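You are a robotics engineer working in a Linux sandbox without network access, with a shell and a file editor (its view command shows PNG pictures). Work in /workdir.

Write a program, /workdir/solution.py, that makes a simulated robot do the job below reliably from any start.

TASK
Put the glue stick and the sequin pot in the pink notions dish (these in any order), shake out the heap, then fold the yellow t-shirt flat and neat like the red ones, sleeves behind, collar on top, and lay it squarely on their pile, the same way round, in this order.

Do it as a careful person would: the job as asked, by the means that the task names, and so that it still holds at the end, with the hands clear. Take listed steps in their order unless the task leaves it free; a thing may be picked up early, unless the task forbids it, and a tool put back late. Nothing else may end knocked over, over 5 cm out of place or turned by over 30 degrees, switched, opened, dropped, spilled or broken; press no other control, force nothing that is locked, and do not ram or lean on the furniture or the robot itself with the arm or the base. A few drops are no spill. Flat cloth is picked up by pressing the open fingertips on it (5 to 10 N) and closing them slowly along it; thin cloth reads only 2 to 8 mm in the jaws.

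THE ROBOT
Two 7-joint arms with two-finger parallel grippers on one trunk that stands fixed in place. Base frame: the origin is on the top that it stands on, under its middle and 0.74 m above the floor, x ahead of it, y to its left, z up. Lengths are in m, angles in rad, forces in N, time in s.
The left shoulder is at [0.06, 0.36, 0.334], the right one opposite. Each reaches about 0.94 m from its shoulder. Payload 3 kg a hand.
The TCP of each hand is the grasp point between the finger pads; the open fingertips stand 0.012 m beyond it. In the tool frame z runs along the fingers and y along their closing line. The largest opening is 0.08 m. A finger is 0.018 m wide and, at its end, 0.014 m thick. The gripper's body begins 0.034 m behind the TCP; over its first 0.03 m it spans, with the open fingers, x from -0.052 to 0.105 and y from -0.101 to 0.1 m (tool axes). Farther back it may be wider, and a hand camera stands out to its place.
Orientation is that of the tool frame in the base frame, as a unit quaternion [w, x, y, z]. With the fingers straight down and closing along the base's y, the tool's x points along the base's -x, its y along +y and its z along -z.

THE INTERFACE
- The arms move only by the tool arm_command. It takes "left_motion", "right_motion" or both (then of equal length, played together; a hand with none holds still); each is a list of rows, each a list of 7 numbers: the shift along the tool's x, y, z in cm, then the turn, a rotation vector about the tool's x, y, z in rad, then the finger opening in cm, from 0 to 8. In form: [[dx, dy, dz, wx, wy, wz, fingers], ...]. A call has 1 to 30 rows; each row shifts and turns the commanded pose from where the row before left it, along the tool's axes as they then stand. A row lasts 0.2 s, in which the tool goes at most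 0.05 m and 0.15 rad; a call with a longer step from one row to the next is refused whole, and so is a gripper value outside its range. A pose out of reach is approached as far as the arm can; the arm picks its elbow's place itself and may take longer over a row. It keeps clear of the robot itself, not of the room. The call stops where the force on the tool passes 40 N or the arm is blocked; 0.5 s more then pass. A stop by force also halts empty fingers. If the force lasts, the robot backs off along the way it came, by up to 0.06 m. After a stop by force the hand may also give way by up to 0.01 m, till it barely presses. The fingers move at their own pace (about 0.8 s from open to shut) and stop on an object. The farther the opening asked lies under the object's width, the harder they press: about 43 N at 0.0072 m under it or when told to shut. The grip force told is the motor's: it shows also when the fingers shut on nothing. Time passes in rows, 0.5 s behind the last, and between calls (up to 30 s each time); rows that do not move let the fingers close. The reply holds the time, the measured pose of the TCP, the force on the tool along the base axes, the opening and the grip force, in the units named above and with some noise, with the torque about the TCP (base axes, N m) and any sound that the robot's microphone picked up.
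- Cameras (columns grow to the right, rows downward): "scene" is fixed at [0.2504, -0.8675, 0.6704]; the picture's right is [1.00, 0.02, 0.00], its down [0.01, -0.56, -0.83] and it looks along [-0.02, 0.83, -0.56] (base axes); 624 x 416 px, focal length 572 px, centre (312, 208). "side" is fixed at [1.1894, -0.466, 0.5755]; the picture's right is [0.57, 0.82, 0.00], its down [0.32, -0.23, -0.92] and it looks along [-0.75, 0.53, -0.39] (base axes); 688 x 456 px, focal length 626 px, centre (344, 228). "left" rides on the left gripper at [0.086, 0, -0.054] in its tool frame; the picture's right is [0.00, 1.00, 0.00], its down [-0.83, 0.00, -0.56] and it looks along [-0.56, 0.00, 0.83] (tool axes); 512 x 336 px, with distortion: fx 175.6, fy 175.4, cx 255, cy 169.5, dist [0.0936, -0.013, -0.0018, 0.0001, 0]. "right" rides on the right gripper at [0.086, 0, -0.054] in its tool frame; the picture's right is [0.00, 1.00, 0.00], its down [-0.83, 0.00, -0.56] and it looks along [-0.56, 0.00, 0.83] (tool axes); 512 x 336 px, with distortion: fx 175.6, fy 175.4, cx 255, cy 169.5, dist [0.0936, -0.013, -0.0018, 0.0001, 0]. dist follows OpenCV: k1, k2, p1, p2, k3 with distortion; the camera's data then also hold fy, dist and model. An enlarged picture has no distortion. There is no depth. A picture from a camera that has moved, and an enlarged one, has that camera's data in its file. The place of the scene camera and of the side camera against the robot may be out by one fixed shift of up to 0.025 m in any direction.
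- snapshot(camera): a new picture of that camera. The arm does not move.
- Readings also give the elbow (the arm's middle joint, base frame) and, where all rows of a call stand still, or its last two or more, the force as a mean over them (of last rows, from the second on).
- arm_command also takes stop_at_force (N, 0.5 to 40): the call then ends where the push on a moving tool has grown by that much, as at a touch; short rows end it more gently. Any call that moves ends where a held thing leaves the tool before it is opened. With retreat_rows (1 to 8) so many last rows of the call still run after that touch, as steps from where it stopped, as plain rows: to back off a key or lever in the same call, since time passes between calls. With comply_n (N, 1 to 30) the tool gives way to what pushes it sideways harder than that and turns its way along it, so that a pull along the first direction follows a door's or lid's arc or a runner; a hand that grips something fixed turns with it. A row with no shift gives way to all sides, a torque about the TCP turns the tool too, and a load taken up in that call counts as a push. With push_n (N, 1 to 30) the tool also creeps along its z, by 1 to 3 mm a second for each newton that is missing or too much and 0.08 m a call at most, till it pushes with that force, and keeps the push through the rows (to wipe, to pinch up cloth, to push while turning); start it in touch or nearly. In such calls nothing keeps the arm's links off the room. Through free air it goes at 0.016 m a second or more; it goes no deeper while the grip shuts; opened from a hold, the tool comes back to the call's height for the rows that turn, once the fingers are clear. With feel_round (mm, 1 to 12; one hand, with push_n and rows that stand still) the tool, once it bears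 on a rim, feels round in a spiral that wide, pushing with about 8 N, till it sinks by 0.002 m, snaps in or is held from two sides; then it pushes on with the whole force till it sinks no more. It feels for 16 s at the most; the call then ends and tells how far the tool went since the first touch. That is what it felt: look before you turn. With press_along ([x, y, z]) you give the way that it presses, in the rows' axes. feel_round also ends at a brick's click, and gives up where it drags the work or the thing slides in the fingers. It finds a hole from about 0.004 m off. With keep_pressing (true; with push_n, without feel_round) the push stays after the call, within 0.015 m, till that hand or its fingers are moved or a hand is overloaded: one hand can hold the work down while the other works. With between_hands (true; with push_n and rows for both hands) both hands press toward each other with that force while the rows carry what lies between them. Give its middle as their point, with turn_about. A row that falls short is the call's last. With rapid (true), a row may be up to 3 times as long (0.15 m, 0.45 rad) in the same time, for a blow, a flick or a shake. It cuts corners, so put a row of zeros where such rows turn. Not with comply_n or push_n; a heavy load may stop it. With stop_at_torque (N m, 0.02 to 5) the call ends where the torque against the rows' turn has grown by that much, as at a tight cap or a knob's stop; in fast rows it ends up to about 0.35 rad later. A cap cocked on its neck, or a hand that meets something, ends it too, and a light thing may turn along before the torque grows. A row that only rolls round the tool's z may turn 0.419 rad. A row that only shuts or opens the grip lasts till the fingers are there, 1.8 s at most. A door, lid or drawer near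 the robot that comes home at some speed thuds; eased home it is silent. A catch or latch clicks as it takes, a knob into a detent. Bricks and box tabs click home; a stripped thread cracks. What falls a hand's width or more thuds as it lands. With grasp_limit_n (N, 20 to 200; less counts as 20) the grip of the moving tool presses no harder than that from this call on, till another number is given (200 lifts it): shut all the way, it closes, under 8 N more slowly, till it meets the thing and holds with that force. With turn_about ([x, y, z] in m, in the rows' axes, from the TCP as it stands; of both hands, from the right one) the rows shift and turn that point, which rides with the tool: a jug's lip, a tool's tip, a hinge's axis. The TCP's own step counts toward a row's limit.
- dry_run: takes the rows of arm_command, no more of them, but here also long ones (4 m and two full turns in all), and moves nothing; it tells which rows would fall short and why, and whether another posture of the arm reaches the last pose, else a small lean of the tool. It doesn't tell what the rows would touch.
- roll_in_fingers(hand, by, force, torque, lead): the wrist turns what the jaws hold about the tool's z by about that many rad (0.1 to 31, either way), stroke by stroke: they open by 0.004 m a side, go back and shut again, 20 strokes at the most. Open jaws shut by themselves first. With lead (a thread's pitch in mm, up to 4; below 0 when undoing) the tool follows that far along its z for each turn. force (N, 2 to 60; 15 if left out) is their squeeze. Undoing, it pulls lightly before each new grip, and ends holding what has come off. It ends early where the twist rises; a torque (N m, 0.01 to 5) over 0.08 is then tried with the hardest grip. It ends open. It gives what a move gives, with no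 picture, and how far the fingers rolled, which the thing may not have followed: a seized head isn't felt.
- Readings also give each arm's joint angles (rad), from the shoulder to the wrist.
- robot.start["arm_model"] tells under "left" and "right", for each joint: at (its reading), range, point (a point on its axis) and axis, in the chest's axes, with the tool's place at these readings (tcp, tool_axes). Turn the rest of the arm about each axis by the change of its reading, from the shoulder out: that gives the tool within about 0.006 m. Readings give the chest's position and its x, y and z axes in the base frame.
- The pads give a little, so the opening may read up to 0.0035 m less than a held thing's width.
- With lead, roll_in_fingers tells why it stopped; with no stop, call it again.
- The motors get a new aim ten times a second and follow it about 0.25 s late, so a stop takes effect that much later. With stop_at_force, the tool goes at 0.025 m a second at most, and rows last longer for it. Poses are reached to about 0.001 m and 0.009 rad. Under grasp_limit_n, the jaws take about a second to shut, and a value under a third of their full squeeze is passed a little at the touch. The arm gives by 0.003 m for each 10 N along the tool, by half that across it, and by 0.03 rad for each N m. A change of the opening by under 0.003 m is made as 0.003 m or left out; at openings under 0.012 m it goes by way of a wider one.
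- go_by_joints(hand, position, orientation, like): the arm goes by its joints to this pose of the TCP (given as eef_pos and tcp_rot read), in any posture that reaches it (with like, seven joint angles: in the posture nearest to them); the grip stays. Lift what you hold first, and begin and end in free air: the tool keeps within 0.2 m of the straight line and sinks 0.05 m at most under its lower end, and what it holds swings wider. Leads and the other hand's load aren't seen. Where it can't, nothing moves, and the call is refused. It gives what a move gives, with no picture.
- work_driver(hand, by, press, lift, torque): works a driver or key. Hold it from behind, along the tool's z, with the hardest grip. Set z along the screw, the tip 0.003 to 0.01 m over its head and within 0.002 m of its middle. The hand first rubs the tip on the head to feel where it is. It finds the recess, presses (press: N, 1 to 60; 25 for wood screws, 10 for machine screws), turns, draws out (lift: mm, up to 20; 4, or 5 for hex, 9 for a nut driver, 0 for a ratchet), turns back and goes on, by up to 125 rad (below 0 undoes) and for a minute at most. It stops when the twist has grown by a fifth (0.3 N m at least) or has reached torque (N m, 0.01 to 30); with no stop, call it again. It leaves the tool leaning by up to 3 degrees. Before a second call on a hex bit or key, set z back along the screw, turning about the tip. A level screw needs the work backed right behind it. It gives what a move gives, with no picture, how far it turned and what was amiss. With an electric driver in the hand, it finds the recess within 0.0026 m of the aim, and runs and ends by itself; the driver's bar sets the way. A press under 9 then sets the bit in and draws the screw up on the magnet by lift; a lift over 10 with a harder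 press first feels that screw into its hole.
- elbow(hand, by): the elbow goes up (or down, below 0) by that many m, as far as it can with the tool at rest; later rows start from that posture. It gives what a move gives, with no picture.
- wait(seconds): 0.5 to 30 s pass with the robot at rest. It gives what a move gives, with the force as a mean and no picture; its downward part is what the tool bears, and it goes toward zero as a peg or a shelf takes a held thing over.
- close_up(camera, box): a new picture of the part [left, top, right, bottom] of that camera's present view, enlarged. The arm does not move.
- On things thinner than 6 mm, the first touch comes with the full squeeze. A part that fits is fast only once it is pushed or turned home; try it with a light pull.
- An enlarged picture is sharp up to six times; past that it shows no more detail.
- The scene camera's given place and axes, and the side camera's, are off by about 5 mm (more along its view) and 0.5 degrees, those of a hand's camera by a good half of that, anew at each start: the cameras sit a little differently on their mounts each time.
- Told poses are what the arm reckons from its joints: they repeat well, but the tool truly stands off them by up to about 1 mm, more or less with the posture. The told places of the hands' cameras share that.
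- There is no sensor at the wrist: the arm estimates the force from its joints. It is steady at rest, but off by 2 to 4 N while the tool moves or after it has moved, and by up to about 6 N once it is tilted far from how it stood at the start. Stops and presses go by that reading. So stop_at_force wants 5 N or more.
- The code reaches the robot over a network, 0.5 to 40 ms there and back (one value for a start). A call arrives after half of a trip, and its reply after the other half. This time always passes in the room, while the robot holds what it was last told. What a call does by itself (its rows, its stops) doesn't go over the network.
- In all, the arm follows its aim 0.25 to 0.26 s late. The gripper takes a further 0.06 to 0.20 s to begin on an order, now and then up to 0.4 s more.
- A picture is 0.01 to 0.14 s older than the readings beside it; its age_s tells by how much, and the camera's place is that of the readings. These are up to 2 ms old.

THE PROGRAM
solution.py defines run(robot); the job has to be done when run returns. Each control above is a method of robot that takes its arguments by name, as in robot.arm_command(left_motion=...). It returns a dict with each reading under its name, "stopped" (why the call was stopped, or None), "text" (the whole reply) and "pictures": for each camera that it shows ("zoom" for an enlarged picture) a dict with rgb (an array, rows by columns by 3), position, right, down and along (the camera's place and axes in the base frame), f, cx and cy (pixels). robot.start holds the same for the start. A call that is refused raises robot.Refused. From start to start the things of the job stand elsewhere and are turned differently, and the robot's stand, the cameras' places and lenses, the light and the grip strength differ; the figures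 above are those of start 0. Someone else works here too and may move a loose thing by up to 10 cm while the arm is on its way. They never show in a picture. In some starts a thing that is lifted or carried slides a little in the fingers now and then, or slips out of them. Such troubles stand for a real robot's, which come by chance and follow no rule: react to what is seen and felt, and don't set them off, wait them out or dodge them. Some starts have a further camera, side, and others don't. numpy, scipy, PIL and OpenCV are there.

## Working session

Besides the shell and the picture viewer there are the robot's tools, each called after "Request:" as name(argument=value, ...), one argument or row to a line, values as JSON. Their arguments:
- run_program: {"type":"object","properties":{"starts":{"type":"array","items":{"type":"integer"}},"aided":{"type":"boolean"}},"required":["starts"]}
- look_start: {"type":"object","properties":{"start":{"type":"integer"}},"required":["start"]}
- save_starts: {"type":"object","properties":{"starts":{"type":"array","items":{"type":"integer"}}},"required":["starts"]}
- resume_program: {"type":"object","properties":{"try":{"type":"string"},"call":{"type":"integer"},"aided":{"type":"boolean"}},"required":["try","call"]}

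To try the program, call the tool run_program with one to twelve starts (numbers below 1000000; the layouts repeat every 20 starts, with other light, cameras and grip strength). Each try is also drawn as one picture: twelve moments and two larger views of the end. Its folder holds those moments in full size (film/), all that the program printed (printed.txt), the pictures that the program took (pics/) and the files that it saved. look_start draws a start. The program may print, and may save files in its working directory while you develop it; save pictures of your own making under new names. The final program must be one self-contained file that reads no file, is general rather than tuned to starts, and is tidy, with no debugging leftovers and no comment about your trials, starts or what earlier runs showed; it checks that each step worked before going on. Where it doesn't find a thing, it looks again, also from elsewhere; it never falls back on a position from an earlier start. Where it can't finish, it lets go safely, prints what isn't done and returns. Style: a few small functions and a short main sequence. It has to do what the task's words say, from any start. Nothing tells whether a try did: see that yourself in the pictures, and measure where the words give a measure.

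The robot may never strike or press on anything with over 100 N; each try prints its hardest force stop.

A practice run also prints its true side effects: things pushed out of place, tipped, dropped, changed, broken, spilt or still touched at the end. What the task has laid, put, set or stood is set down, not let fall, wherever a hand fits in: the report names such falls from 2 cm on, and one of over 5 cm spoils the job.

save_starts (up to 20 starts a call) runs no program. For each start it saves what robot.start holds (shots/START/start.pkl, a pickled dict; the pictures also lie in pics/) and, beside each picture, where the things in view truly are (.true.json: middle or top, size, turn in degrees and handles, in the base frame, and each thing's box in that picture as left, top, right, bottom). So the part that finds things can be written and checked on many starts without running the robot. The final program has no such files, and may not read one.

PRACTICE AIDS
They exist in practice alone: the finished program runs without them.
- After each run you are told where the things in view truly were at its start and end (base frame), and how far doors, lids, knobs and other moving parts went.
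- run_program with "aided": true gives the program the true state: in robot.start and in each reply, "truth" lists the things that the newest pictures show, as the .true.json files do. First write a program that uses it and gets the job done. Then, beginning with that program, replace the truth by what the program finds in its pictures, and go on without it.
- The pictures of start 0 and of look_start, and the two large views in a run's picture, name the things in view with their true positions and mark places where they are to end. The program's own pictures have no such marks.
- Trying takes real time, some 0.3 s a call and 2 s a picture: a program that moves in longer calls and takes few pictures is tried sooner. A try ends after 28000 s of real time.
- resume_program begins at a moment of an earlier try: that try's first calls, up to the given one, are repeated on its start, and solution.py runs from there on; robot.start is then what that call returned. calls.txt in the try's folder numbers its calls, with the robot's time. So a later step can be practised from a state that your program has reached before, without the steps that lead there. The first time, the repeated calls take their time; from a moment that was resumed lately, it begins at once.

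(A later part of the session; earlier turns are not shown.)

```bash
cd /workdir && sed -n 680,1000p dev/main.py; cat dev/hooks.py; cat dev/x1.py; cat dev/ed.py; cat dev/build.sh
```

```text
    inward = unit(points[dist(points, tip) < 0.05].mean(0) - tip)
    return tip + depth * inward, inward


def hang_by_one(bot, site, spot, inward, raised=False):
    """Lifts the shirt by one spot, shakes it and trails it out across the site."""
    if not pinch_left(bot, spot, normal(inward), 4, raised):
        return False
    middle = site.at(0, 0.22)
    bot.move({LEFT: [bot.raised(LEFT, 0.4 if raised else 0.1), (vec(middle, 0.58), azimuth(LEFT, middle) - 0.6)]})
    shake(bot, [LEFT])
    path = [(-0.2, 0.54), (0.25, 0.06), (0.29, 0.022)]
    held = trail(bot, {LEFT: [(vec(site.at(left, 0.2), z),) for left, z in path]}, 0.045)
    bot.let_go([LEFT], 5)
    return held


def hang_by_two(bot, site, spots, drop, opening):
    """Lifts the shirt by two spots, draws it taut, shakes it and trails it toward the robot; it hangs `drop` deep."""
    poses = two_hand_poses(spots)
    if poses is None or not pinch(bot, poses, opening):
        return False
    half, middle = dist(*spots.values()) / 2, site.at(0.02, 0.22)
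    lift = {hand: (vec(spot, 0.1), yaw, tilt) for hand, (spot, yaw, tilt) in poses.items()}
    bot.move(together(lift, pair(middle, site.left, max(half - 0.01, 0.14), drop + 0.1)))
    if drop < SHIRT_LENGTH and bot.holds_cloth(HANDS):
        taut = not bot.move(together(pair(middle, site.left, 0.27, drop + 0.1)), stop_at_force=6)
        half = dist(bot.place(LEFT), bot.place(RIGHT)) / 2 - 0.012 * taut
        bot.move(together(pair(middle, site.left, half, drop + 0.1)))
        shake(bot, HANDS)
    aside, end = max(0, half - 0.18), 0.015 if drop == SHIRT_LENGTH else 0.04
    path = [(end + drop + 0.015, drop + 0.04), (end + drop + 0.015, drop), (end + 0.065, 0.05), (end, 0.02)]
    held = trail(bot, together(*[pair(site.at(aside, up), site.left, half + 0.002, z) for up, z in path]), 0.035)
    bot.let_go(HANDS, 2.5, -0.025 * site.up)
    return held


def hem_spots(site, shirt, points):
    """Pinch spots in the hem's corners, for each hand the one on its side."""
    spots = {}
    for hand in HANDS:
        outward = shirt.left * np.sign(shirt.left @ site.left) * SIDE[hand]
        corner = farthest(points[shirt.local(points)[1] < 0.15], outward - shirt.up)
        spots[hand] = corner + 0.006 * shirt.up - 0.013 * outward
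    return spots


def widest_tips(site, points, after_pair):
    """The next two tips to hang it by: its two ends, or what trails farthest and the held end farther from that."""
    near = points[site.local(points)[1] < 0.11] if after_pair else []
    ends = [farthest(near if len(near) else points, side * site.left) for side in (1, -1)]
    if after_pair:
        trailing = farthest(points, site.up)
        ends[int(dist(ends[0], trailing) > dist(ends[1], trailing))] = trailing
    return dict(zip(HANDS, ends))


def next_hold(site, cloth, shirt, last):
    """How to lift the shirt next, by its hem, by two tips or by one, and where.

    The left hand has to get the wearer's left side. A print that shows while the collar is far tells that it has not.
    """
    points = cloth.points
    collar_far = shirt.up @ site.up > 0 if shirt else last == "two"
    if cloth.print_area > 0.0006 and collar_far:
        return "one", {LEFT: farthest(points, -site.left)}
    if shirt:
        return "hem", hem_spots(site, shirt, points)
    if last in ("one", "two"):
        tips = widest_tips(site, points, last == "two")
        if dist(*tips.values()) > 0.36 and two_hand_poses(tips):
            return "two", tips
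    usable = points[np.abs(dist(points, SHOULDER[LEFT]) - 0.53) < 0.3]
    return "one", {LEFT: farthest(usable, -site.left) if last == "one" else usable[np.argmax(dist(usable, points.mean(0)))]}


def take_off_pile(bot, site, pile, points):
    """Lifts cloth that has come to lie on the pile and trails it out on the site; tells whether there was any."""
    on_pile = points[off_pile_by(pile, points) < -0.02]
    if len(on_pile) < 0.03 * len(points):
        return False
    spot = on_pile[np.argmin(dist(on_pile, pile.at(-0.055, 0.07)))]
    hang_by_one(bot, site, *inside_tip(on_pile, spot, 0.005), raised=True)
    return True


def spread(bot, site, pile):
    """Shakes the shirt out till it lies flat and face down on the site; gives its frame and its points."""
    last, misses = None, 0
    for _ in range(MOST_LIFTS):
        cloth = find_shirt(bot, pile, site.at(0, 0.22))
        if take_off_pile(bot, site, pile, cloth.points):
            last, misses = "one", 0
            continue
        shirt = find_hem(cloth.points)
        if shirt and last == "hem" and cloth.print_area < 0.0006 and lies_flat(shirt, cloth.points):
            return shirt, cloth.points
        hold, tips = next_hold(site, cloth, shirt, last) if misses < 2 else next_hold(site, cloth, None, None)
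        inside = {hand: inside_tip(cloth.points, tip, 0.022 + 0.012 * (misses % 4)) for hand, tip in tips.items()}
        if hold == "one":
            done = hang_by_one(bot, site, *inside[LEFT])
        elif hold == "two":
            done = hang_by_two(bot, site, {hand: inside[hand][0] for hand in HANDS}, 0.33, 4)
        else:
            done = hang_by_two(bot, site, tips, SHIRT_LENGTH, 3)
        misses = 0 if done and not hold == last == "hem" else misses + 1
        last = hold if done else last
    raise Unfinished("the t-shirt could not be spread flat")


def draw_out_sleeves(bot, pile, shirt, points):
    """Draws out any sleeve that lies tucked under its shoulder; gives the shirt's frame and its points."""
    for side in (1, -1, 1, -1):
        collar, shoulder = upper_edge(shirt, points, [0, side * 0.16])
        if collar - shoulder < 0.06:
            continue
        spot, goal = sleeve_tip(shirt, points, side) - 0.01 * side * shirt.left - 0.018 * shirt.up, shirt.at(side * 0.224, 0.32)
        if pinch_left(bot, spot, shirt.up, 3):
            bot.move({LEFT: [(vec(spot, 0.03),), (vec(goal, 0.03),), (vec(goal, 0.02),)]}, step=0.02)
            bot.let_go([LEFT], 3)
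        points = find_shirt(bot, pile, shirt.at(0, 0.22)).points
        shirt = find_hem(points) or shirt
    return shirt, points


# ---------------------------------------------------------------- folding

def fold_over(bot, spot, goal, inward, height):
    """Pinches an edge, turns it over in a low arc and lays it at the goal."""
    if not pinch_left(bot, spot, inward, 3):
        return False
    way = []
    for share in np.linspace(0, 1, 7)[1:]:
        p = vec(spot + (goal - spot) * (1 - np.cos(np.pi * share)) / 2, 0.014 * (1 + share) + height * np.sin(np.pi * share))
        way.append((p, None, tilt_at(LEFT, p) - 0.3 * share * inward))
    bot.move({LEFT: way}, step=0.035)
    bot.grip([LEFT], 2)
    bot.shift([LEFT], vec(0.015 * inward, 0.02), vec(0.015 * inward, 0.1))
    return True


def fold_side(bot, pile, shirt, points, side):
    """Folds in what lies out on one side, first at the hem and then at the sleeve; gives the shirt's points."""
    inward, tip = -side * shirt.left, shirt.local(sleeve_tip(shirt, points, side))
    for _ in range(5):
        left, up = shirt.local(points)
        out = side * left > FOLD_HALF + 0.028
        if np.any(out & (up < 0.08)):
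            k = np.argmax(np.where(up < 0.12, side * left - 0.6 * np.abs(up - 0.025), -1))
            goal = shirt.at(side * (2 * FOLD_HALF + 0.014) - left[k], up[k])
            fold_over(bot, points[k] + 0.008 * inward, goal, inward, 0.045)
        elif np.any(out & (up > 0.2)):
            edge = sleeve_tip(shirt, points, side)
            tip_left, tip_up = tip or shirt.local(edge)
            goal = shirt.at(side * (2 * FOLD_HALF + 0.004) - tip_left, np.clip(tip_up, 0.32, 0.36) - 0.007)
            if fold_over(bot, edge + 0.01 * inward - 0.012 * shirt.up, goal, inward, 0.07):
                tip = None
        else:
            break
        points = find_shirt(bot, pile, shirt.at(0, 0.22)).points
    return points


def is_strip(shirt, points):
    """Whether both sides are folded in along straight lines, as wide apart as the pile is wide."""
    right, left = edges(shirt, points, np.arange(0.03, 0.38, 0.02))
    width = left - right
    return bool(np.all(width < 0.215) and np.all(width[:8] > 0.135) and np.all(width[8:] > 0.16))


def strip_frame(shirt, points):
    """The frame along the middle of the folded strip."""
    heights = np.arange(0.03, 0.38, 0.02)
    middles = edges(shirt, points, heights).mean(0)
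    slope, offset = np.polyfit(heights, middles, 1)
    return Frame(shirt.at(offset, 0), shirt.up + slope * shirt.left)


def shoulder_spots(strip, points):
    """Spots just inside the strip's upper corners, low enough for the pinch to take the folded sleeves too."""
    right, left = np.nanmean(edges(strip, points, [0.35, 0.365, 0.38]), axis=1)
    half = min((left - right) / 2, min(left, -right) + 0.004) - 0.018
    across, up = strip.local(points)
    top = np.mean([up[np.abs(across - side * half) < 0.006].max() for side in (1, -1)])
    return {hand: strip.at(SIDE[hand] * half, top - 0.024) for hand in HANDS}


def draw_nearer(bot, shirt, points, by):
    """Draws the strip's upper end toward the right hand."""
    edge = shirt.at(edges(shirt, points, [0.33])[0, 0] + 0.012, 0.33)
    if pinch_left(bot, edge, shirt.left, 4):
        bot.shift([LEFT], vec(0, 0, 0.012), vec(-by * shirt.left, 0.012), step=0.02)
        bot.let_go([LEFT], 5, -0.015 * shirt.left)


def take_by_shoulders(bot, pile, shirt, points):
    """Pinches both shoulders; gives the strip's frame, or None if they are not to be had."""
    for _ in range(5):
        shirt = strip_frame(shirt, points)
        spots = shoulder_spots(shirt, points)
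        poses = two_hand_poses(spots, SPLAY)
        if poses is None:
            draw_nearer(bot, shirt, points, np.clip(1.2 * (dist(spots[RIGHT], SHOULDER[RIGHT]) - 0.79), 0.03, 0.1))
        elif pinch(bot, poses, 5):
            return shirt
        points = find_shirt(bot, pile, shirt.at(0, 0.22)).points
        box = box_around(points)[0]
        up = box.up * np.sign(box.up @ shirt.up)
        shirt = Frame(box.origin + up * ((points - box.origin) @ up).min(), up)
        if not is_strip(shirt, points):
            break
    return None


def lay_on_pile(bot, site, shirt, pile):
    """Lifts the strip, lays its hem half on the pile and turns the chest half over on it; tells if it got there."""
    def over_pile(up, z, roll=0.0, wider=0.0):
        points = pair(pile.at(0, up), -pile.left, half + wider, PILE_TOP + z, SPLAY)
        room = {hand: np.clip(10 * (dist(points[hand][0][:2], SHOULDER[hand]) - 0.26), 0, 1) for hand in HANDS}
        return {hand: (p, yaw, tilt - room[hand] * roll * pile.up) for hand, (p, yaw, tilt) in points.items()}

    half, start = dist(bot.place(LEFT), bot.place(RIGHT)) / 2 + 0.004, (bot.place(LEFT) + bot.place(RIGHT))[:2] / 2
    lift = [pair(start - back * shirt.up, shirt.left, half, z, SPLAY) for back, z in ((0.03, 0.12), (0.14, 0.3), (0.2, 0.51))]
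    bot.move(together(*lift, over_pile(0.091, 0.47)), step=0.035, rest=5)
    if not bot.holds_cloth(HANDS):
        trail(bot, together(*[pair(site.at(0, up), site.left, half, z, SPLAY) for up, z in ((0.38, 0.5), (0.1, 0.03))]), 0.04)
        bot.let_go(HANDS, 5)
        return False
    path = [(0.091, 0.44), (0.017, 0.39), (-0.166, 0.2), (-0.08, 0.17, 0.1), (0.006, 0.12, 0.2), (0.061, 0.065, 0.3)]
    trail(bot, together(*[over_pile(*point) for point in path]), 0.03)
    bot.grip(HANDS, 4)
    bot.move(together(over_pile(0.081, 0.065, 0.25)), step=0.02)
    bot.move(together(over_pile(0.081, 0.078, 0.05), over_pile(0.075, 0.15), over_pile(-0.03, 0.26, wider=0.06)))
    return True


def pat_down(bot, pile):
    """Presses the folded shirt flat with the open fingertips, from its fold to its shoulders."""
    bot.look(pile.origin)
    for up in (-0.092, 0.02, 0.095):
        for left in (0.03, -0.03):
            spot = pile.at(left, up)
            pose = grasp_pose(LEFT, vec(spot, PILE_TOP + 0.02), angle(pile.up))
            if pose and press_on(bot, {LEFT: (spot, *pose)}, 8, raised=True):
                bot.shift([LEFT], vec(0, 0, 0.07))


def lies_neatly(bot, pile):
    """Whether the shirt covers the pile edge to edge, with its whole print flat on top and away from the collar."""
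    view, z = bot.look(pile.origin, z=0.4, lead=0.066), PILE_TOP + 0.012
    cloth = see_shirt(view, pile, z)
    ground = view.white(pile.grid(0.08, 0.085) - 0.025 * pile.up, z)
    if cloth is None or len(ground) * GRID ** 2 < 0.0045:
        return False
    extents = np.array([(part.max(), -part.min()) for part in pile.local(cloth.points)])
    sides = np.abs(edges(pile, cloth.points, np.arange(-0.08, 0.09, 0.02)))
    collar = upper_edge(pile, cloth.points, np.arange(-0.06, 0.07, 0.02))
    bare = [red for red in view.blobs("red", PILE_TOP, 0.001) if off_pile_by(pile, red.mean(0)) < 0.03]
    return bool(np.all(np.abs(extents - PILE_HALF[:, None]) < 0.02) and np.all(np.abs(extents.sum(1) - 2 * PILE_HALF) < 0.022)
                and np.all(sides > 0.072) and np.all(collar > 0.088) and all(off_pile_by(pile, red).max() < 0.02 for red in bare))


def fold_onto_pile(bot, mat):
    """Spreads, folds and lays the shirt, and begins again where the outcome is not neat."""
    pile = find_from_above(bot, see_pile, "pile of red t-shirts")
    for _ in range(MOST_FOLDS):
        site = choose_site(mat, pile)
        shirt, points = draw_out_sleeves(bot, pile, *spread(bot, site, pile))
        for side in (-1, 1, -1):
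            points = fold_side(bot, pile, shirt, points, side)
        if not is_strip(shirt, points):
            continue
        pile = find_from_above(bot, see_pile, "pile of red t-shirts", pile.origin)
        shirt = take_by_shoulders(bot, pile, shirt, points)
        if shirt and lay_on_pile(bot, site, shirt, pile):
            pat_down(bot, pile)
            if lies_neatly(bot, pile):
                return
    raise Unfinished("the t-shirt does not lie neatly folded on the pile")


def let_go_safely(bot):
    """Sets down what the hands still hold and lifts them clear."""
    holding = [hand for hand in HANDS if bot.opening[hand] == 0]
    if holding:
        bot.shift(holding, vec(0, 0, 0.025 - min(bot.place(hand)[2] for hand in holding)), stop_at_force=7)
        bot.let_go(holding, 7)


def run(robot):
    bot = Bot(robot)
    to_do = ["sequin pot in the dish", "glue stick in the dish", "t-shirt shaken out, folded and on the pile"]
    try:
        mat = find_mat(bot)
        for notion in (POT, GLUE):
            put_in_dish(bot, notion, mat)
            to_do.pop(0)
        fold_onto_pile(bot, mat)
    except (Unfinished, robot.Refused) as trouble:
        print("Not done: %s (%s)" % ("; ".join(to_do), trouble))
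        let_go_safely(bot)


# ======== development hooks
import sys, time, pickle, os
_n = [0]; _spy_pic = []
class _Spy:
    def __init__(s, r):
        s.r = r; s.start = r.start; s.Refused = r.Refused; s.truth = None; s.n = 0
        if 'time' not in s.start: s.start = dict(r.wait(seconds=0.5))
    def __getattr__(s, name):
        def f(**kw):
            r = getattr(s.r, name)(**kw); s.n += 1
            if r.get('pictures'): s.truth = r.get('truth'); s.pic = list(r['pictures'].values())[0]
            if name in ('arm_command', 'go_by_joints'):
                hs = [h for h in HANDS if h + '_motion' in kw or kw.get('hand') == h]
                print('   #%d n%d t%.0f' % (s.n, len(kw.get(hs[0] + '_motion', [])), r['time']), *['%s %s g%.1f F%s q%s' % (h[0], np.round(r[h + '_eef_pos'], 3).tolist(), r[h + '_finger_gap'] * 1000, np.round(r[h + '_wrist_force']).astype(int).tolist(), np.round(r[h + '_joint angles'], 1).tolist()) for h in hs])
                for l in r['text'].split('\n'):
                    if not l.startswith(('time', 'left_', 'right_', 'chest', 'left joints', 'right joints', 'stops so')): print('  ! #%d' % s.n, l[:170])
            return r
        return f
def _fmt(x):
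    if isinstance(x, Frame): return 'F(%.3f,%.3f,%.0f)' % (*x.origin, np.degrees(angle(x.up)))
    if isinstance(x, np.ndarray): return str(np.round(x, 3).tolist()) if x.size < 20 else 'pts'
    if isinstance(x, dict): return '{' + ' '.join(_fmt(v) for v in x.values()) + '}'
    if isinstance(x, Notion): return x.name
    if isinstance(x, (tuple, list)): return '(' + ' '.join(map(_fmt, x)) + ')'
    if isinstance(x, (Bot, View)) or callable(x): return ''
    if isinstance(x, float): return '%.3f' % x
    return str(x)
def _trace(name, pre=False):
    f = globals()[name]
    def g(*a, **k):
        if pre: print('>', name, 'at #%d' % _spy.n, _fmt([x for x in a if not isinstance(x, Frame)]))
        r = f(*a, **k); print('<', name, _fmt(r)); return r
    globals()[name] = g
def _top(view, c, half=0.36, res=0.002, z=0.005):
    n = int(2 * half / res); X, Y = np.meshgrid(c[0] + half - res * np.arange(n), c[1] + half - res * np.arange(n), indexing='ij')
    r = ((X - view.foot[0]) / view.cell(z) + view.SIZE / 2).astype(np.float32); cc = ((Y - view.foot[1]) / view.cell(z) + view.SIZE / 2).astype(np.float32)
    im = np.ascontiguousarray(np.clip(cv2.remap(view.rgb, cc, r, cv2.INTER_LINEAR) * 255, 0, 255).astype(np.uint8)[:, :, ::-1])
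    return im, lambda p: (int((c[1] + half - p[1]) / res), int((c[0] + half - p[0]) / res))
_last = {}
def _hook():
    for n in ('put_in_dish', 'hang_by_one', 'hang_by_two', 'fold_over', 'draw_nearer', 'draw_out_sleeves', 'take_by_shoulders', 'lay_on_pile'): _trace(n, True)
    for n in ('find_mat', 'find_from_above', 'locate', 'take', 'choose_site', 'find_hem', 'lies_flat', 'is_strip', 'lies_neatly') + tuple(globals().get('_MORE', ())): _trace(n)
    see = see_shirt
    def see2(view, *a):
        r = see(view, *a)
        if r is not None:
            _n[0] += 1; im, px = _top(view, box_around(r.points)[0].origin, 0.32)
            y = [t for t in (_spy.truth or []) if t['name'].startswith('yellow')]
            if y:
                for k, q in enumerate(y[0]['own_corners'] + [y[0]['neck']]): cv2.putText(im, 'ABCDN'[k], px(q), 0, 0.5, (255, 0, 255), 1)
                cv2.putText(im, '%s top %s' % (y[0]['lies_open'], y[0]['top_z']), (5, im.shape[0] - 8), 0, 0.6, (255, 255, 255), 1)
            _last.update(im=im, px=px, name='top_%02d.png' % _n[0]); cv2.imwrite(_last['name'], im)
            pickle.dump((r.points.astype(np.float32), r.print_area, y), open('pts_%02d.pkl' % _n[0], 'wb'))
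            print('look %d at #%d print %.4f' % (_n[0], _spy.n, r.print_area))
        return r
    globals()['see_shirt'] = see2
    po = press_on
    def po2(bot, poses, *a, **k):
        r = po(bot, poses, *a, **k); print('  pressed', *['%s lean %.2f dz %.1f F %.0f' % (h[0], np.linalg.norm(p[2]), 1000 * (bot.place(h)[2] - touch_height(p[2])), bot.now[h + '_wrist_force'][2]) for h, p in poses.items()]); return r
    globals()['press_on'] = po2
    pin = pinch
    def pin2(bot, poses, *a, **k):
        r = pin(bot, poses, *a, **k); print('  pinch', r, [round(bot.gap(h) * 1000, 1) for h in poses])
        if _last:
            for h, p in poses.items(): cv2.circle(_last['im'], _last['px'](p[0]), 5, ((255, 255, 0) if h == LEFT else (0, 0, 255)), 2 if r else 1)
            cv2.imwrite(_last['name'], _last['im'])
        return r
    globals()['pinch'] = pin2
def _final(robot, tag='end', zs=(0, 0.1)):
    for cam in ('side', 'scene'):
        try:
            w = robot.snapshot(camera=cam)['pictures'][cam]; c = _last.get('pile')
            if c is None: return
            d = np.array([[*(c + heading(t) * 0.17), z] for t in np.arange(0, 6.3, 0.5) for z in zs]) - w['position']
            u = d @ w['right'] / (d @ w['along']) * w['f'] + w['cx']; v = d @ w['down'] / (d @ w['along']) * w['f'] + w['cy']; H, W = w['rgb'].shape[:2]
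            p = robot.close_up(camera=cam, box=[int(max(0, u.min())), int(max(0, v.min())), int(min(W - 1, u.max())), int(min(H - 1, v.max()))])['pictures']['zoom']
            cv2.imwrite('%s_%s.png' % (tag, cam), p['rgb'][:, :, ::-1])
        except Exception as e: print('no final', cam, e)
_run = globals().get('_experiment', run)
def run(robot):
    global _spy
    sys.stdout = open('log.txt', 'w', buffering=1); _spy = _Spy(robot); _hook()
    sp = see_pile
    def sp2(view):
        r = sp(view)
        if r: _last['pile'] = r.origin
        return r
    globals()['see_pile'] = sp2
    sn = Bot.snap
    def sn2(s): _last['view'] = sn(s); _spy_pic[:] = _spy.pic, _spy.truth; return _last['view']
    Bot.snap = sn2
    mv = Bot.move
    def mv2(s, ways, **k):
        r = mv(s, ways, **k)
        if k.get('rest') == 5 and globals().get('_HANG'): _final(_spy, 'hang', (0.05, 0.52))
        return r
    Bot.move = mv2
    ln = lies_neatly
    def ln2(bot, pile):
        r = ln(bot, pile); _last['k'] = _last.get('k', 0) + 1; tag = 'end%d' % _last['k']
        cv2.imwrite(tag + '_a.png', _top(_last['view'], pile.origin, 0.19, 0.0012, 0.054)[0]); _final(_spy, tag)
        pickle.dump((_spy_pic[0], bot.gains, pile.origin, pile.up, _spy_pic[1], r), open(tag + '.pkl', 'wb'))
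        return r
    globals()['lies_neatly'] = globals()['_AFTER'](ln2) if '_AFTER' in globals() else ln2
    _run(_spy)
    print('END', [t for t in (_spy.truth or []) if t['name'].startswith('yellow')])

MOST_FOLDS = 1
_pd = pat_down
def pat_down(bot, pile):
    lies_neatly(bot, pile); _pd(bot, pile)
s=open('/workdir/dev/main.py').read()
def rep(a,b):
    global s
    assert s.count(a)==1,(s.count(a),a)
    s=s.replace(a,b)
def between(a,b,new):
    global s
    i=s.index(a); j=s.index(b,i) if b else len(s); s=s[:i]+new+s[j:]
def save(): open('/workdir/dev/main.py','w').write(s)
#!/bin/sh
# build.sh [experiment file]
cd /workdir; cat dev/main.py $1 dev/hooks.py > solution.py; python3 -c "import ast;ast.parse(open('solution.py').read())"
```

```bash
cd /workdir && ls runs | tail -30; cat dev/grid.py; cat dev/t11.py; python3 dev/t11.py 034
```

```text
030_start189
030_start190
030_start196
030_start197
030_start198
031_start200
031_start204
031_start206
031_start217
031_start220
031_start224
031_start237
031_start238
031_start240
031_start243
031_start244
031_start257
033_start3
034_start206
034_start243
034_start257
034_start261
034_start263
034_start265
034_start266
034_start267
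034_start270
034_start272
034_start273
034_start278
import sys,cv2,glob,numpy as np
# usage: grid.py W per pattern...  images scaled to width W
W=int(sys.argv[1]); per=int(sys.argv[2]); ims=[]
for pat in sys.argv[3:]:
    for f in sorted(glob.glob(pat)):
        im=cv2.imread(f); im=cv2.resize(im,(W,int(im.shape[0]*W/im.shape[1])),interpolation=cv2.INTER_AREA)
        t=f.replace('/workdir/','').replace('runs/','').replace('pics/','').replace('.png','').replace('start','s')
        cv2.putText(im,t,(3,12),0,0.4,(0,0,0),3); cv2.putText(im,t,(3,12),0,0.4,(255,255,255),1); ims.append(im)
rows=[]
for i in range(0,len(ims),per):
    r=ims[i:i+per]; H=max(x.shape[0] for x in r)
    r=np.hstack([np.pad(x,((0,H-x.shape[0]),(0,0),(0,0))) for x in r]); rows.append(np.pad(r,((0,0),(0,W*per-r.shape[1]),(0,0))))
cv2.imwrite('/workdir/dev/out/s.png',np.vstack(rows))
import sys,glob,re
for d in sorted(glob.glob('runs/%s_*'%sys.argv[1])):
    out=''
    for l in open(d+'/log.txt'):
        if l.startswith('> hang_by_one'): out+='1'
        elif l.startswith('> hang_by_two'): out+='H' if '0.420' in l else '2'
        elif l.startswith(('< hang_by_one False','< hang_by_two False')): out+='x'
        elif l.startswith('> fold_over'): out+='f'
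        elif l.startswith('< fold_over False'): out+='x'
        elif l.startswith('> draw_nearer'): out+='d'
        elif l.startswith('< is_strip False'): out+='[nostrip]'
        elif l.startswith('< take_by_shoulders None'): out+='[noshoulder]'
        elif l.startswith('> lay_on_pile'): out+='L'
        elif l.startswith('< lay_on_pile False'): out+='x'
        elif l.startswith('< lies_neatly'): out+='+ ' if 'True' in l else '- '
        elif 'passed its limit' in l: out+='!'
        elif 'out of reach' in l and l.startswith('  !'): out+='~'
        elif 'left the tool' in l: out+='(drop)'
        elif l.startswith('Not done'): out+=' NOT DONE'
    print(d[5:],out)
034_start206 122Hffff[nostrip] NOT DONE
034_start243 1212122HffffL+ + 
034_start257 12HffffL+ -  NOT DONE
034_start261 12HffffL+ + 
034_start263 12122HxHx1212122H122Hff!xf!xf!xf!xfff!xf!xf!xf!xf!x[nostrip] NOT DONE
034_start265 12122Hffff[nostrip] NOT DONE
034_start266 122HfffxffL- -  NOT DONE
034_start267 12HffffL+ + 
034_start270 12122HffffL- + 
034_start272 121212122Hffff[nostrip] NOT DONE
034_start273 12122HffffL+ + 
034_start278 1122HffffdL- + 
```

```bash
cd /workdir && ls runs/034_start272 runs/034_start206 | head -80; python3 dev/grid.py 260 6 'runs/034_start206/top_0[4-9].png' 'runs/034_start272/top_1[0-9].png' 'runs/034_start265/top_0[6-9].png' 'runs/034_start265/top_1[0-3].png'
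```

```text
runs/034_start206:
calls.txt
film
film.png
log.txt
pics
printed.txt
pts_01.pkl
pts_02.pkl
pts_03.pkl
pts_04.pkl
pts_05.pkl
pts_06.pkl
pts_07.pkl
pts_08.pkl
pts_09.pkl
pts_10.pkl
solution.py
top_01.png
top_02.png
top_03.png
top_04.png
top_05.png
top_06.png
top_07.png
top_08.png
top_09.png
top_10.png

runs/034_start272:
calls.txt
film
film.png
log.txt
pics
printed.txt
pts_01.pkl
pts_02.pkl
pts_03.pkl
pts_04.pkl
pts_05.pkl
pts_06.pkl
pts_07.pkl
pts_08.pkl
pts_09.pkl
pts_10.pkl
pts_11.pkl
pts_12.pkl
pts_13.pkl
pts_14.pkl
pts_15.pkl
pts_16.pkl
pts_17.pkl
pts_18.pkl
pts_19.pkl
solution.py
top_01.png
top_02.png
top_03.png
top_04.png
top_05.png
top_06.png
top_07.png
top_08.png
top_09.png
top_10.png
top_11.png
top_12.png
top_13.png
top_14.png
top_15.png
top_16.png
top_17.png
top_18.png
top_19.png
```

View /workdir/dev/out/s.png

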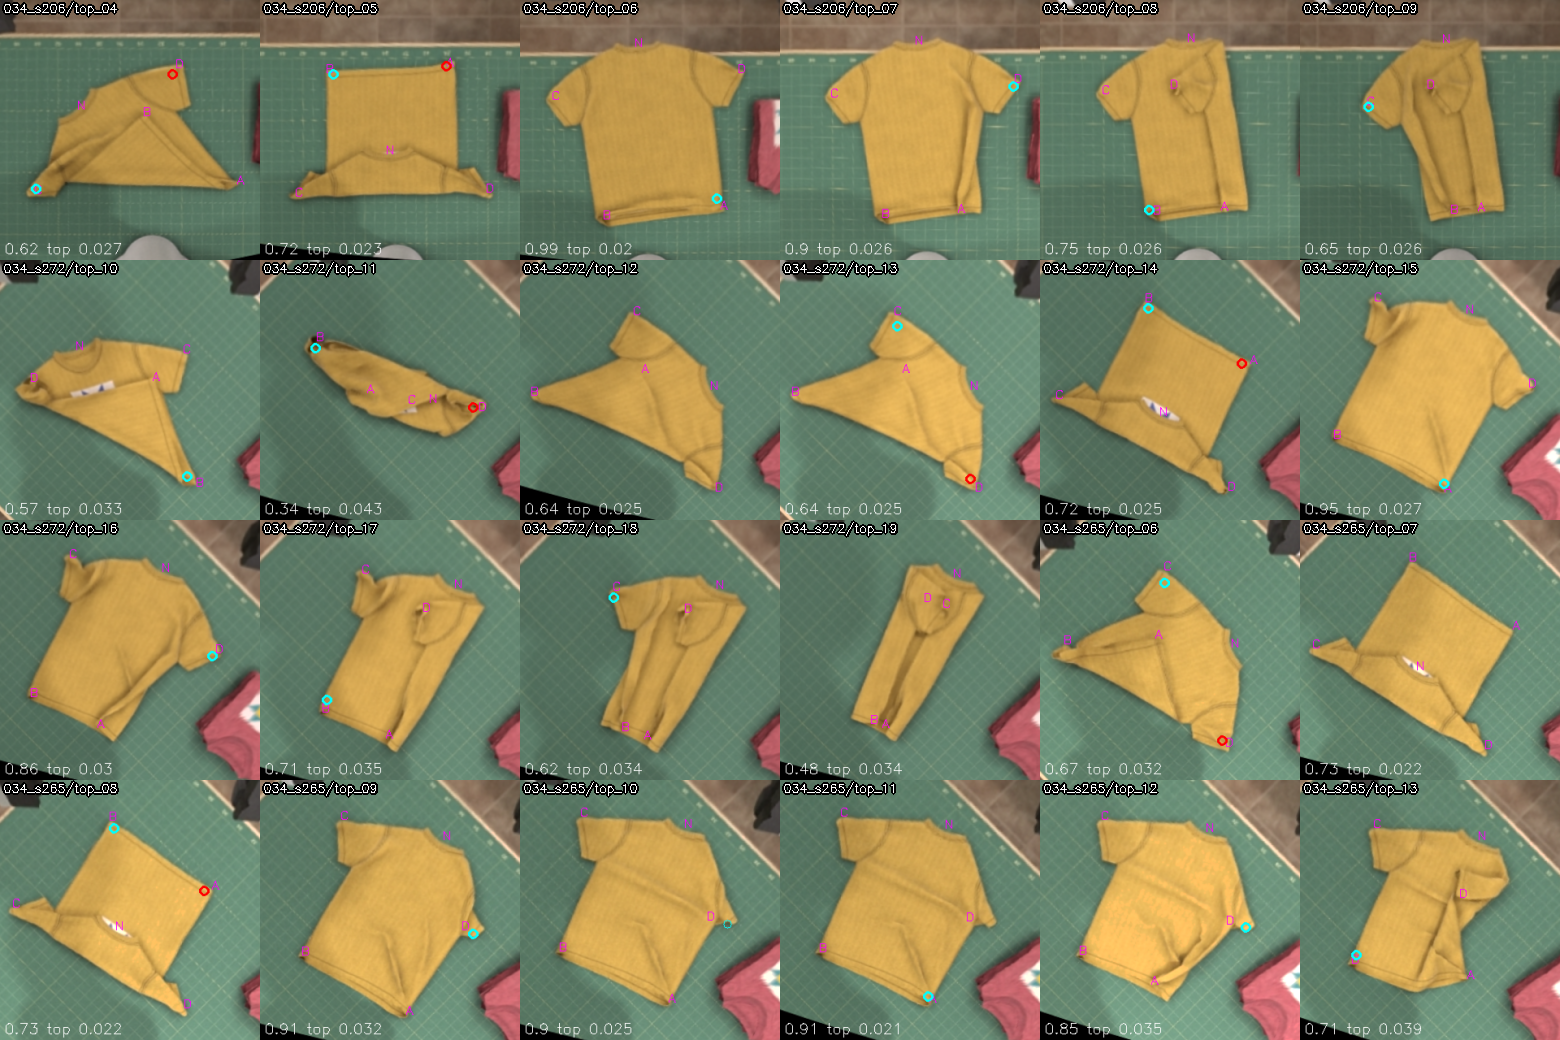

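```bash
cd /workdir && cat dev/t10.py; cat dev/t3.py; for r in 029 030 031 034; do python3 dev/t11.py $r; done
```

```text
# sleeves after each hem lift
import sys; sys.path.insert(0,'/workdir/dev')
from main import *
import pickle,glob,re
ims=[]
for d in sorted(g for r in sys.argv[1:] for g in glob.glob('runs/%s_*'%r)):
    L=open(d+'/log.txt').read()
    for m in re.finditer(r'> hang_by_two at #\d+ .* 0.420 3\)',L):
        k=re.search(r'look (\d+)',L[m.end():])
        if not k: continue
        n=int(k.group(1)); p,a,y=pickle.load(open(d+'/pts_%02d.pkl'%n,'rb')); p=p.astype(float); sh=find_hem(p)
        if sh is None: print(d[5:],n,'no hem'); continue
        ac,up=sh.local(p); tips=[sh.local(sleeve_tip(sh,p,s)) for s in (1,-1)]
        tops=[up[np.abs(ac-x)<0.005].max() if np.any(np.abs(ac-x)<0.005) else 0 for x in (0.19,0.16,0.12,0,-0.12,-0.16,-0.19)]
        cell=(0.47-0.0)/260; 
        area=[np.sum((s*ac>0.1)&(up>0.22))/np.sum((np.abs(ac)<0.1)&(up>0.05)&(up<0.25))*0.04 for s in (1,-1)]
        q=np.round(np.array(sh.local(np.array(y[0]['own_corners'][2:])[:,:2])).T*1000).astype(int).tolist() if y else ''
        print(d[5:].replace('start',''),n,'pr%.4f'%a,int(lies_flat(sh,p)),'tips',np.round(np.array(tips)*1000).astype(int).tolist(),'tops',np.round(np.array(tops)*1000).astype(int).tolist(),'area',np.round(area,4),q,y[0]['lies_open'] if y else '')
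        if a<0.0006:
            im=cv2.imread(d+'/top_%02d.png'%n); c=box_around(p)[0].origin; o=sh.at(0,0.33)
            px=lambda q:((c[1]+0.32-q[1])/0.002,(c[0]+0.32-q[0])/0.002)
            src=np.float32([px(sh.at(0.27,0.47)),px(sh.at(-0.27,0.47)),px(sh.at(0.27,0.19))]); dst=np.float32([(0,0),(270,0),(0,140)])
            im=cv2.warpAffine(im,cv2.getAffineTransform(src,dst),(270,140)); cv2.putText(im,'%s %d %.0f %.0f'%(d[5:].replace('start',''),n,area[0]*1e4,area[1]*1e4),(3,134),0,0.45,(0,0,0),1); ims.append(im)
while len(ims)%6: ims.append(ims[0]*0)
cv2.imwrite('dev/out/s.png',np.vstack([np.hstack(ims[i:i+6]) for i in range(0,len(ims),6)]))
import sys; sys.path.insert(0,'/workdir/dev')
from main import *
import pickle,glob,re
np.set_printoptions(linewidth=200)
for d in sorted(glob.glob('runs/%s_*'%sys.argv[1])):
    if sys.argv[2:] and d.split('start')[1] not in sys.argv[2:]: continue
    L=open(d+'/log.txt').read()
    if 'lies_flat True' not in L: continue
    n=int(re.findall(r'look (\d+)',L[:L.index('lies_flat True')])[-1])
    P=[pickle.load(open(f,'rb')) for f in sorted(glob.glob(d+'/pts_*.pkl'))[n-1:]]
    sh=find_hem(P[0][0].astype(float)); print(d)
    for k,(p,a,y) in enumerate(P[:5]):
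        r,l=edges(sh,p,[0.02,0.06,0.12,0.2,0.28,0.34,0.38])
        q=np.round(np.array(sh.local(np.array(y[0]['own_corners']+[y[0]['neck']])[:,:2])).T*1000).astype(int).tolist() if y else ''
        if k in (0,1,2,4): print(' ',k,np.nan_to_num(np.round(r*1000)).astype(int),np.nan_to_num(np.round(l*1000)).astype(int),str(q).replace(', ',','))
029_start120 122HffffL+ 
029_start128 121222122x2HffffL+ 
029_start133 12122HffffL+ 
029_start136 12122HffffL-  NOT DONE
029_start152 12122HffffL-  NOT DONE
029_start154 12122HffffL-  NOT DONE
029_start157 ~~122HffffL-  NOT DONE
029_start159 (drop)12122HffffL-  NOT DONE
029_start164 12122HffffL~+ 
029_start165 12122HffffL-  NOT DONE
029_start171 12122HffffL-  NOT DONE
029_start175 12122212!2HffffL-  NOT DONE
030_start180 122HffffL+ + 122212122HHffffL+ 
030_start181 122HffffL+ + 122212122HHffff[nostrip] NOT DONE
030_start182 12122HxHx122H122HffffL+ + 1222(drop)x12H122HHfffff[nostrip] NOT DONE
030_start183 121!22Hf!fffL- + 112122HffffL+ 
030_start184 (drop)12122HffffL+ + 12122222121222222HHffffL+ 
030_start186 11212122H~HxHx1!212122H~122HHxHx122H1 NOT DONE
030_start187 122HffffL+ + 12212121212122HHHfxffffL+ 
030_start189 122HffffL+ + 1122H122HHffffL+ 
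030_start190 12122HHffffL+ + 121212122HHHHH12122HffffL~- 
030_start196 12122HHffff[nostrip]1222HffffL+ +  NOT DONE
030_start197 122HffffL- - 1222122HHffffL+ 
030_start198 122Hf!ff!fL+ + 11212122~x2~x12122H!fff!!f!fL~~+ 
031_start200 122HffffL+ 
031_start204 12122HHffffL+ 
031_start206 1212122HffffL~~- 
031_start217 12HffffL+ 
031_start220 122HffffL+ 
031_start224 (drop)12121122HHfffffL+ 
031_start237 ~~~~12HffffL+ 
031_start238 1122Hf~fffL+ 
031_start240 122HHffffL+ 
031_start243  NOT DONE
031_start244 12122HffffL+ 
031_start257 ~~~~122HffffL- 
034_start206 122Hffff[nostrip] NOT DONE
034_start243 1212122HffffL+ + 
034_start257 12HffffL+ -  NOT DONE
034_start261 12HffffL+ + 
034_start263 12122HxHx1212122H122Hff!xf!xf!xf!xfff!xf!xf!xf!xf!x[nostrip] NOT DONE
034_start265 12122Hffff[nostrip] NOT DONE
034_start266 122HfffxffL- -  NOT DONE
034_start267 12HffffL+ + 
034_start270 12122HffffL- + 
034_start272 121212122Hffff[nostrip] NOT DONE
034_start273 12122HffffL+ + 
034_start278 1122HffffdL- + 
```

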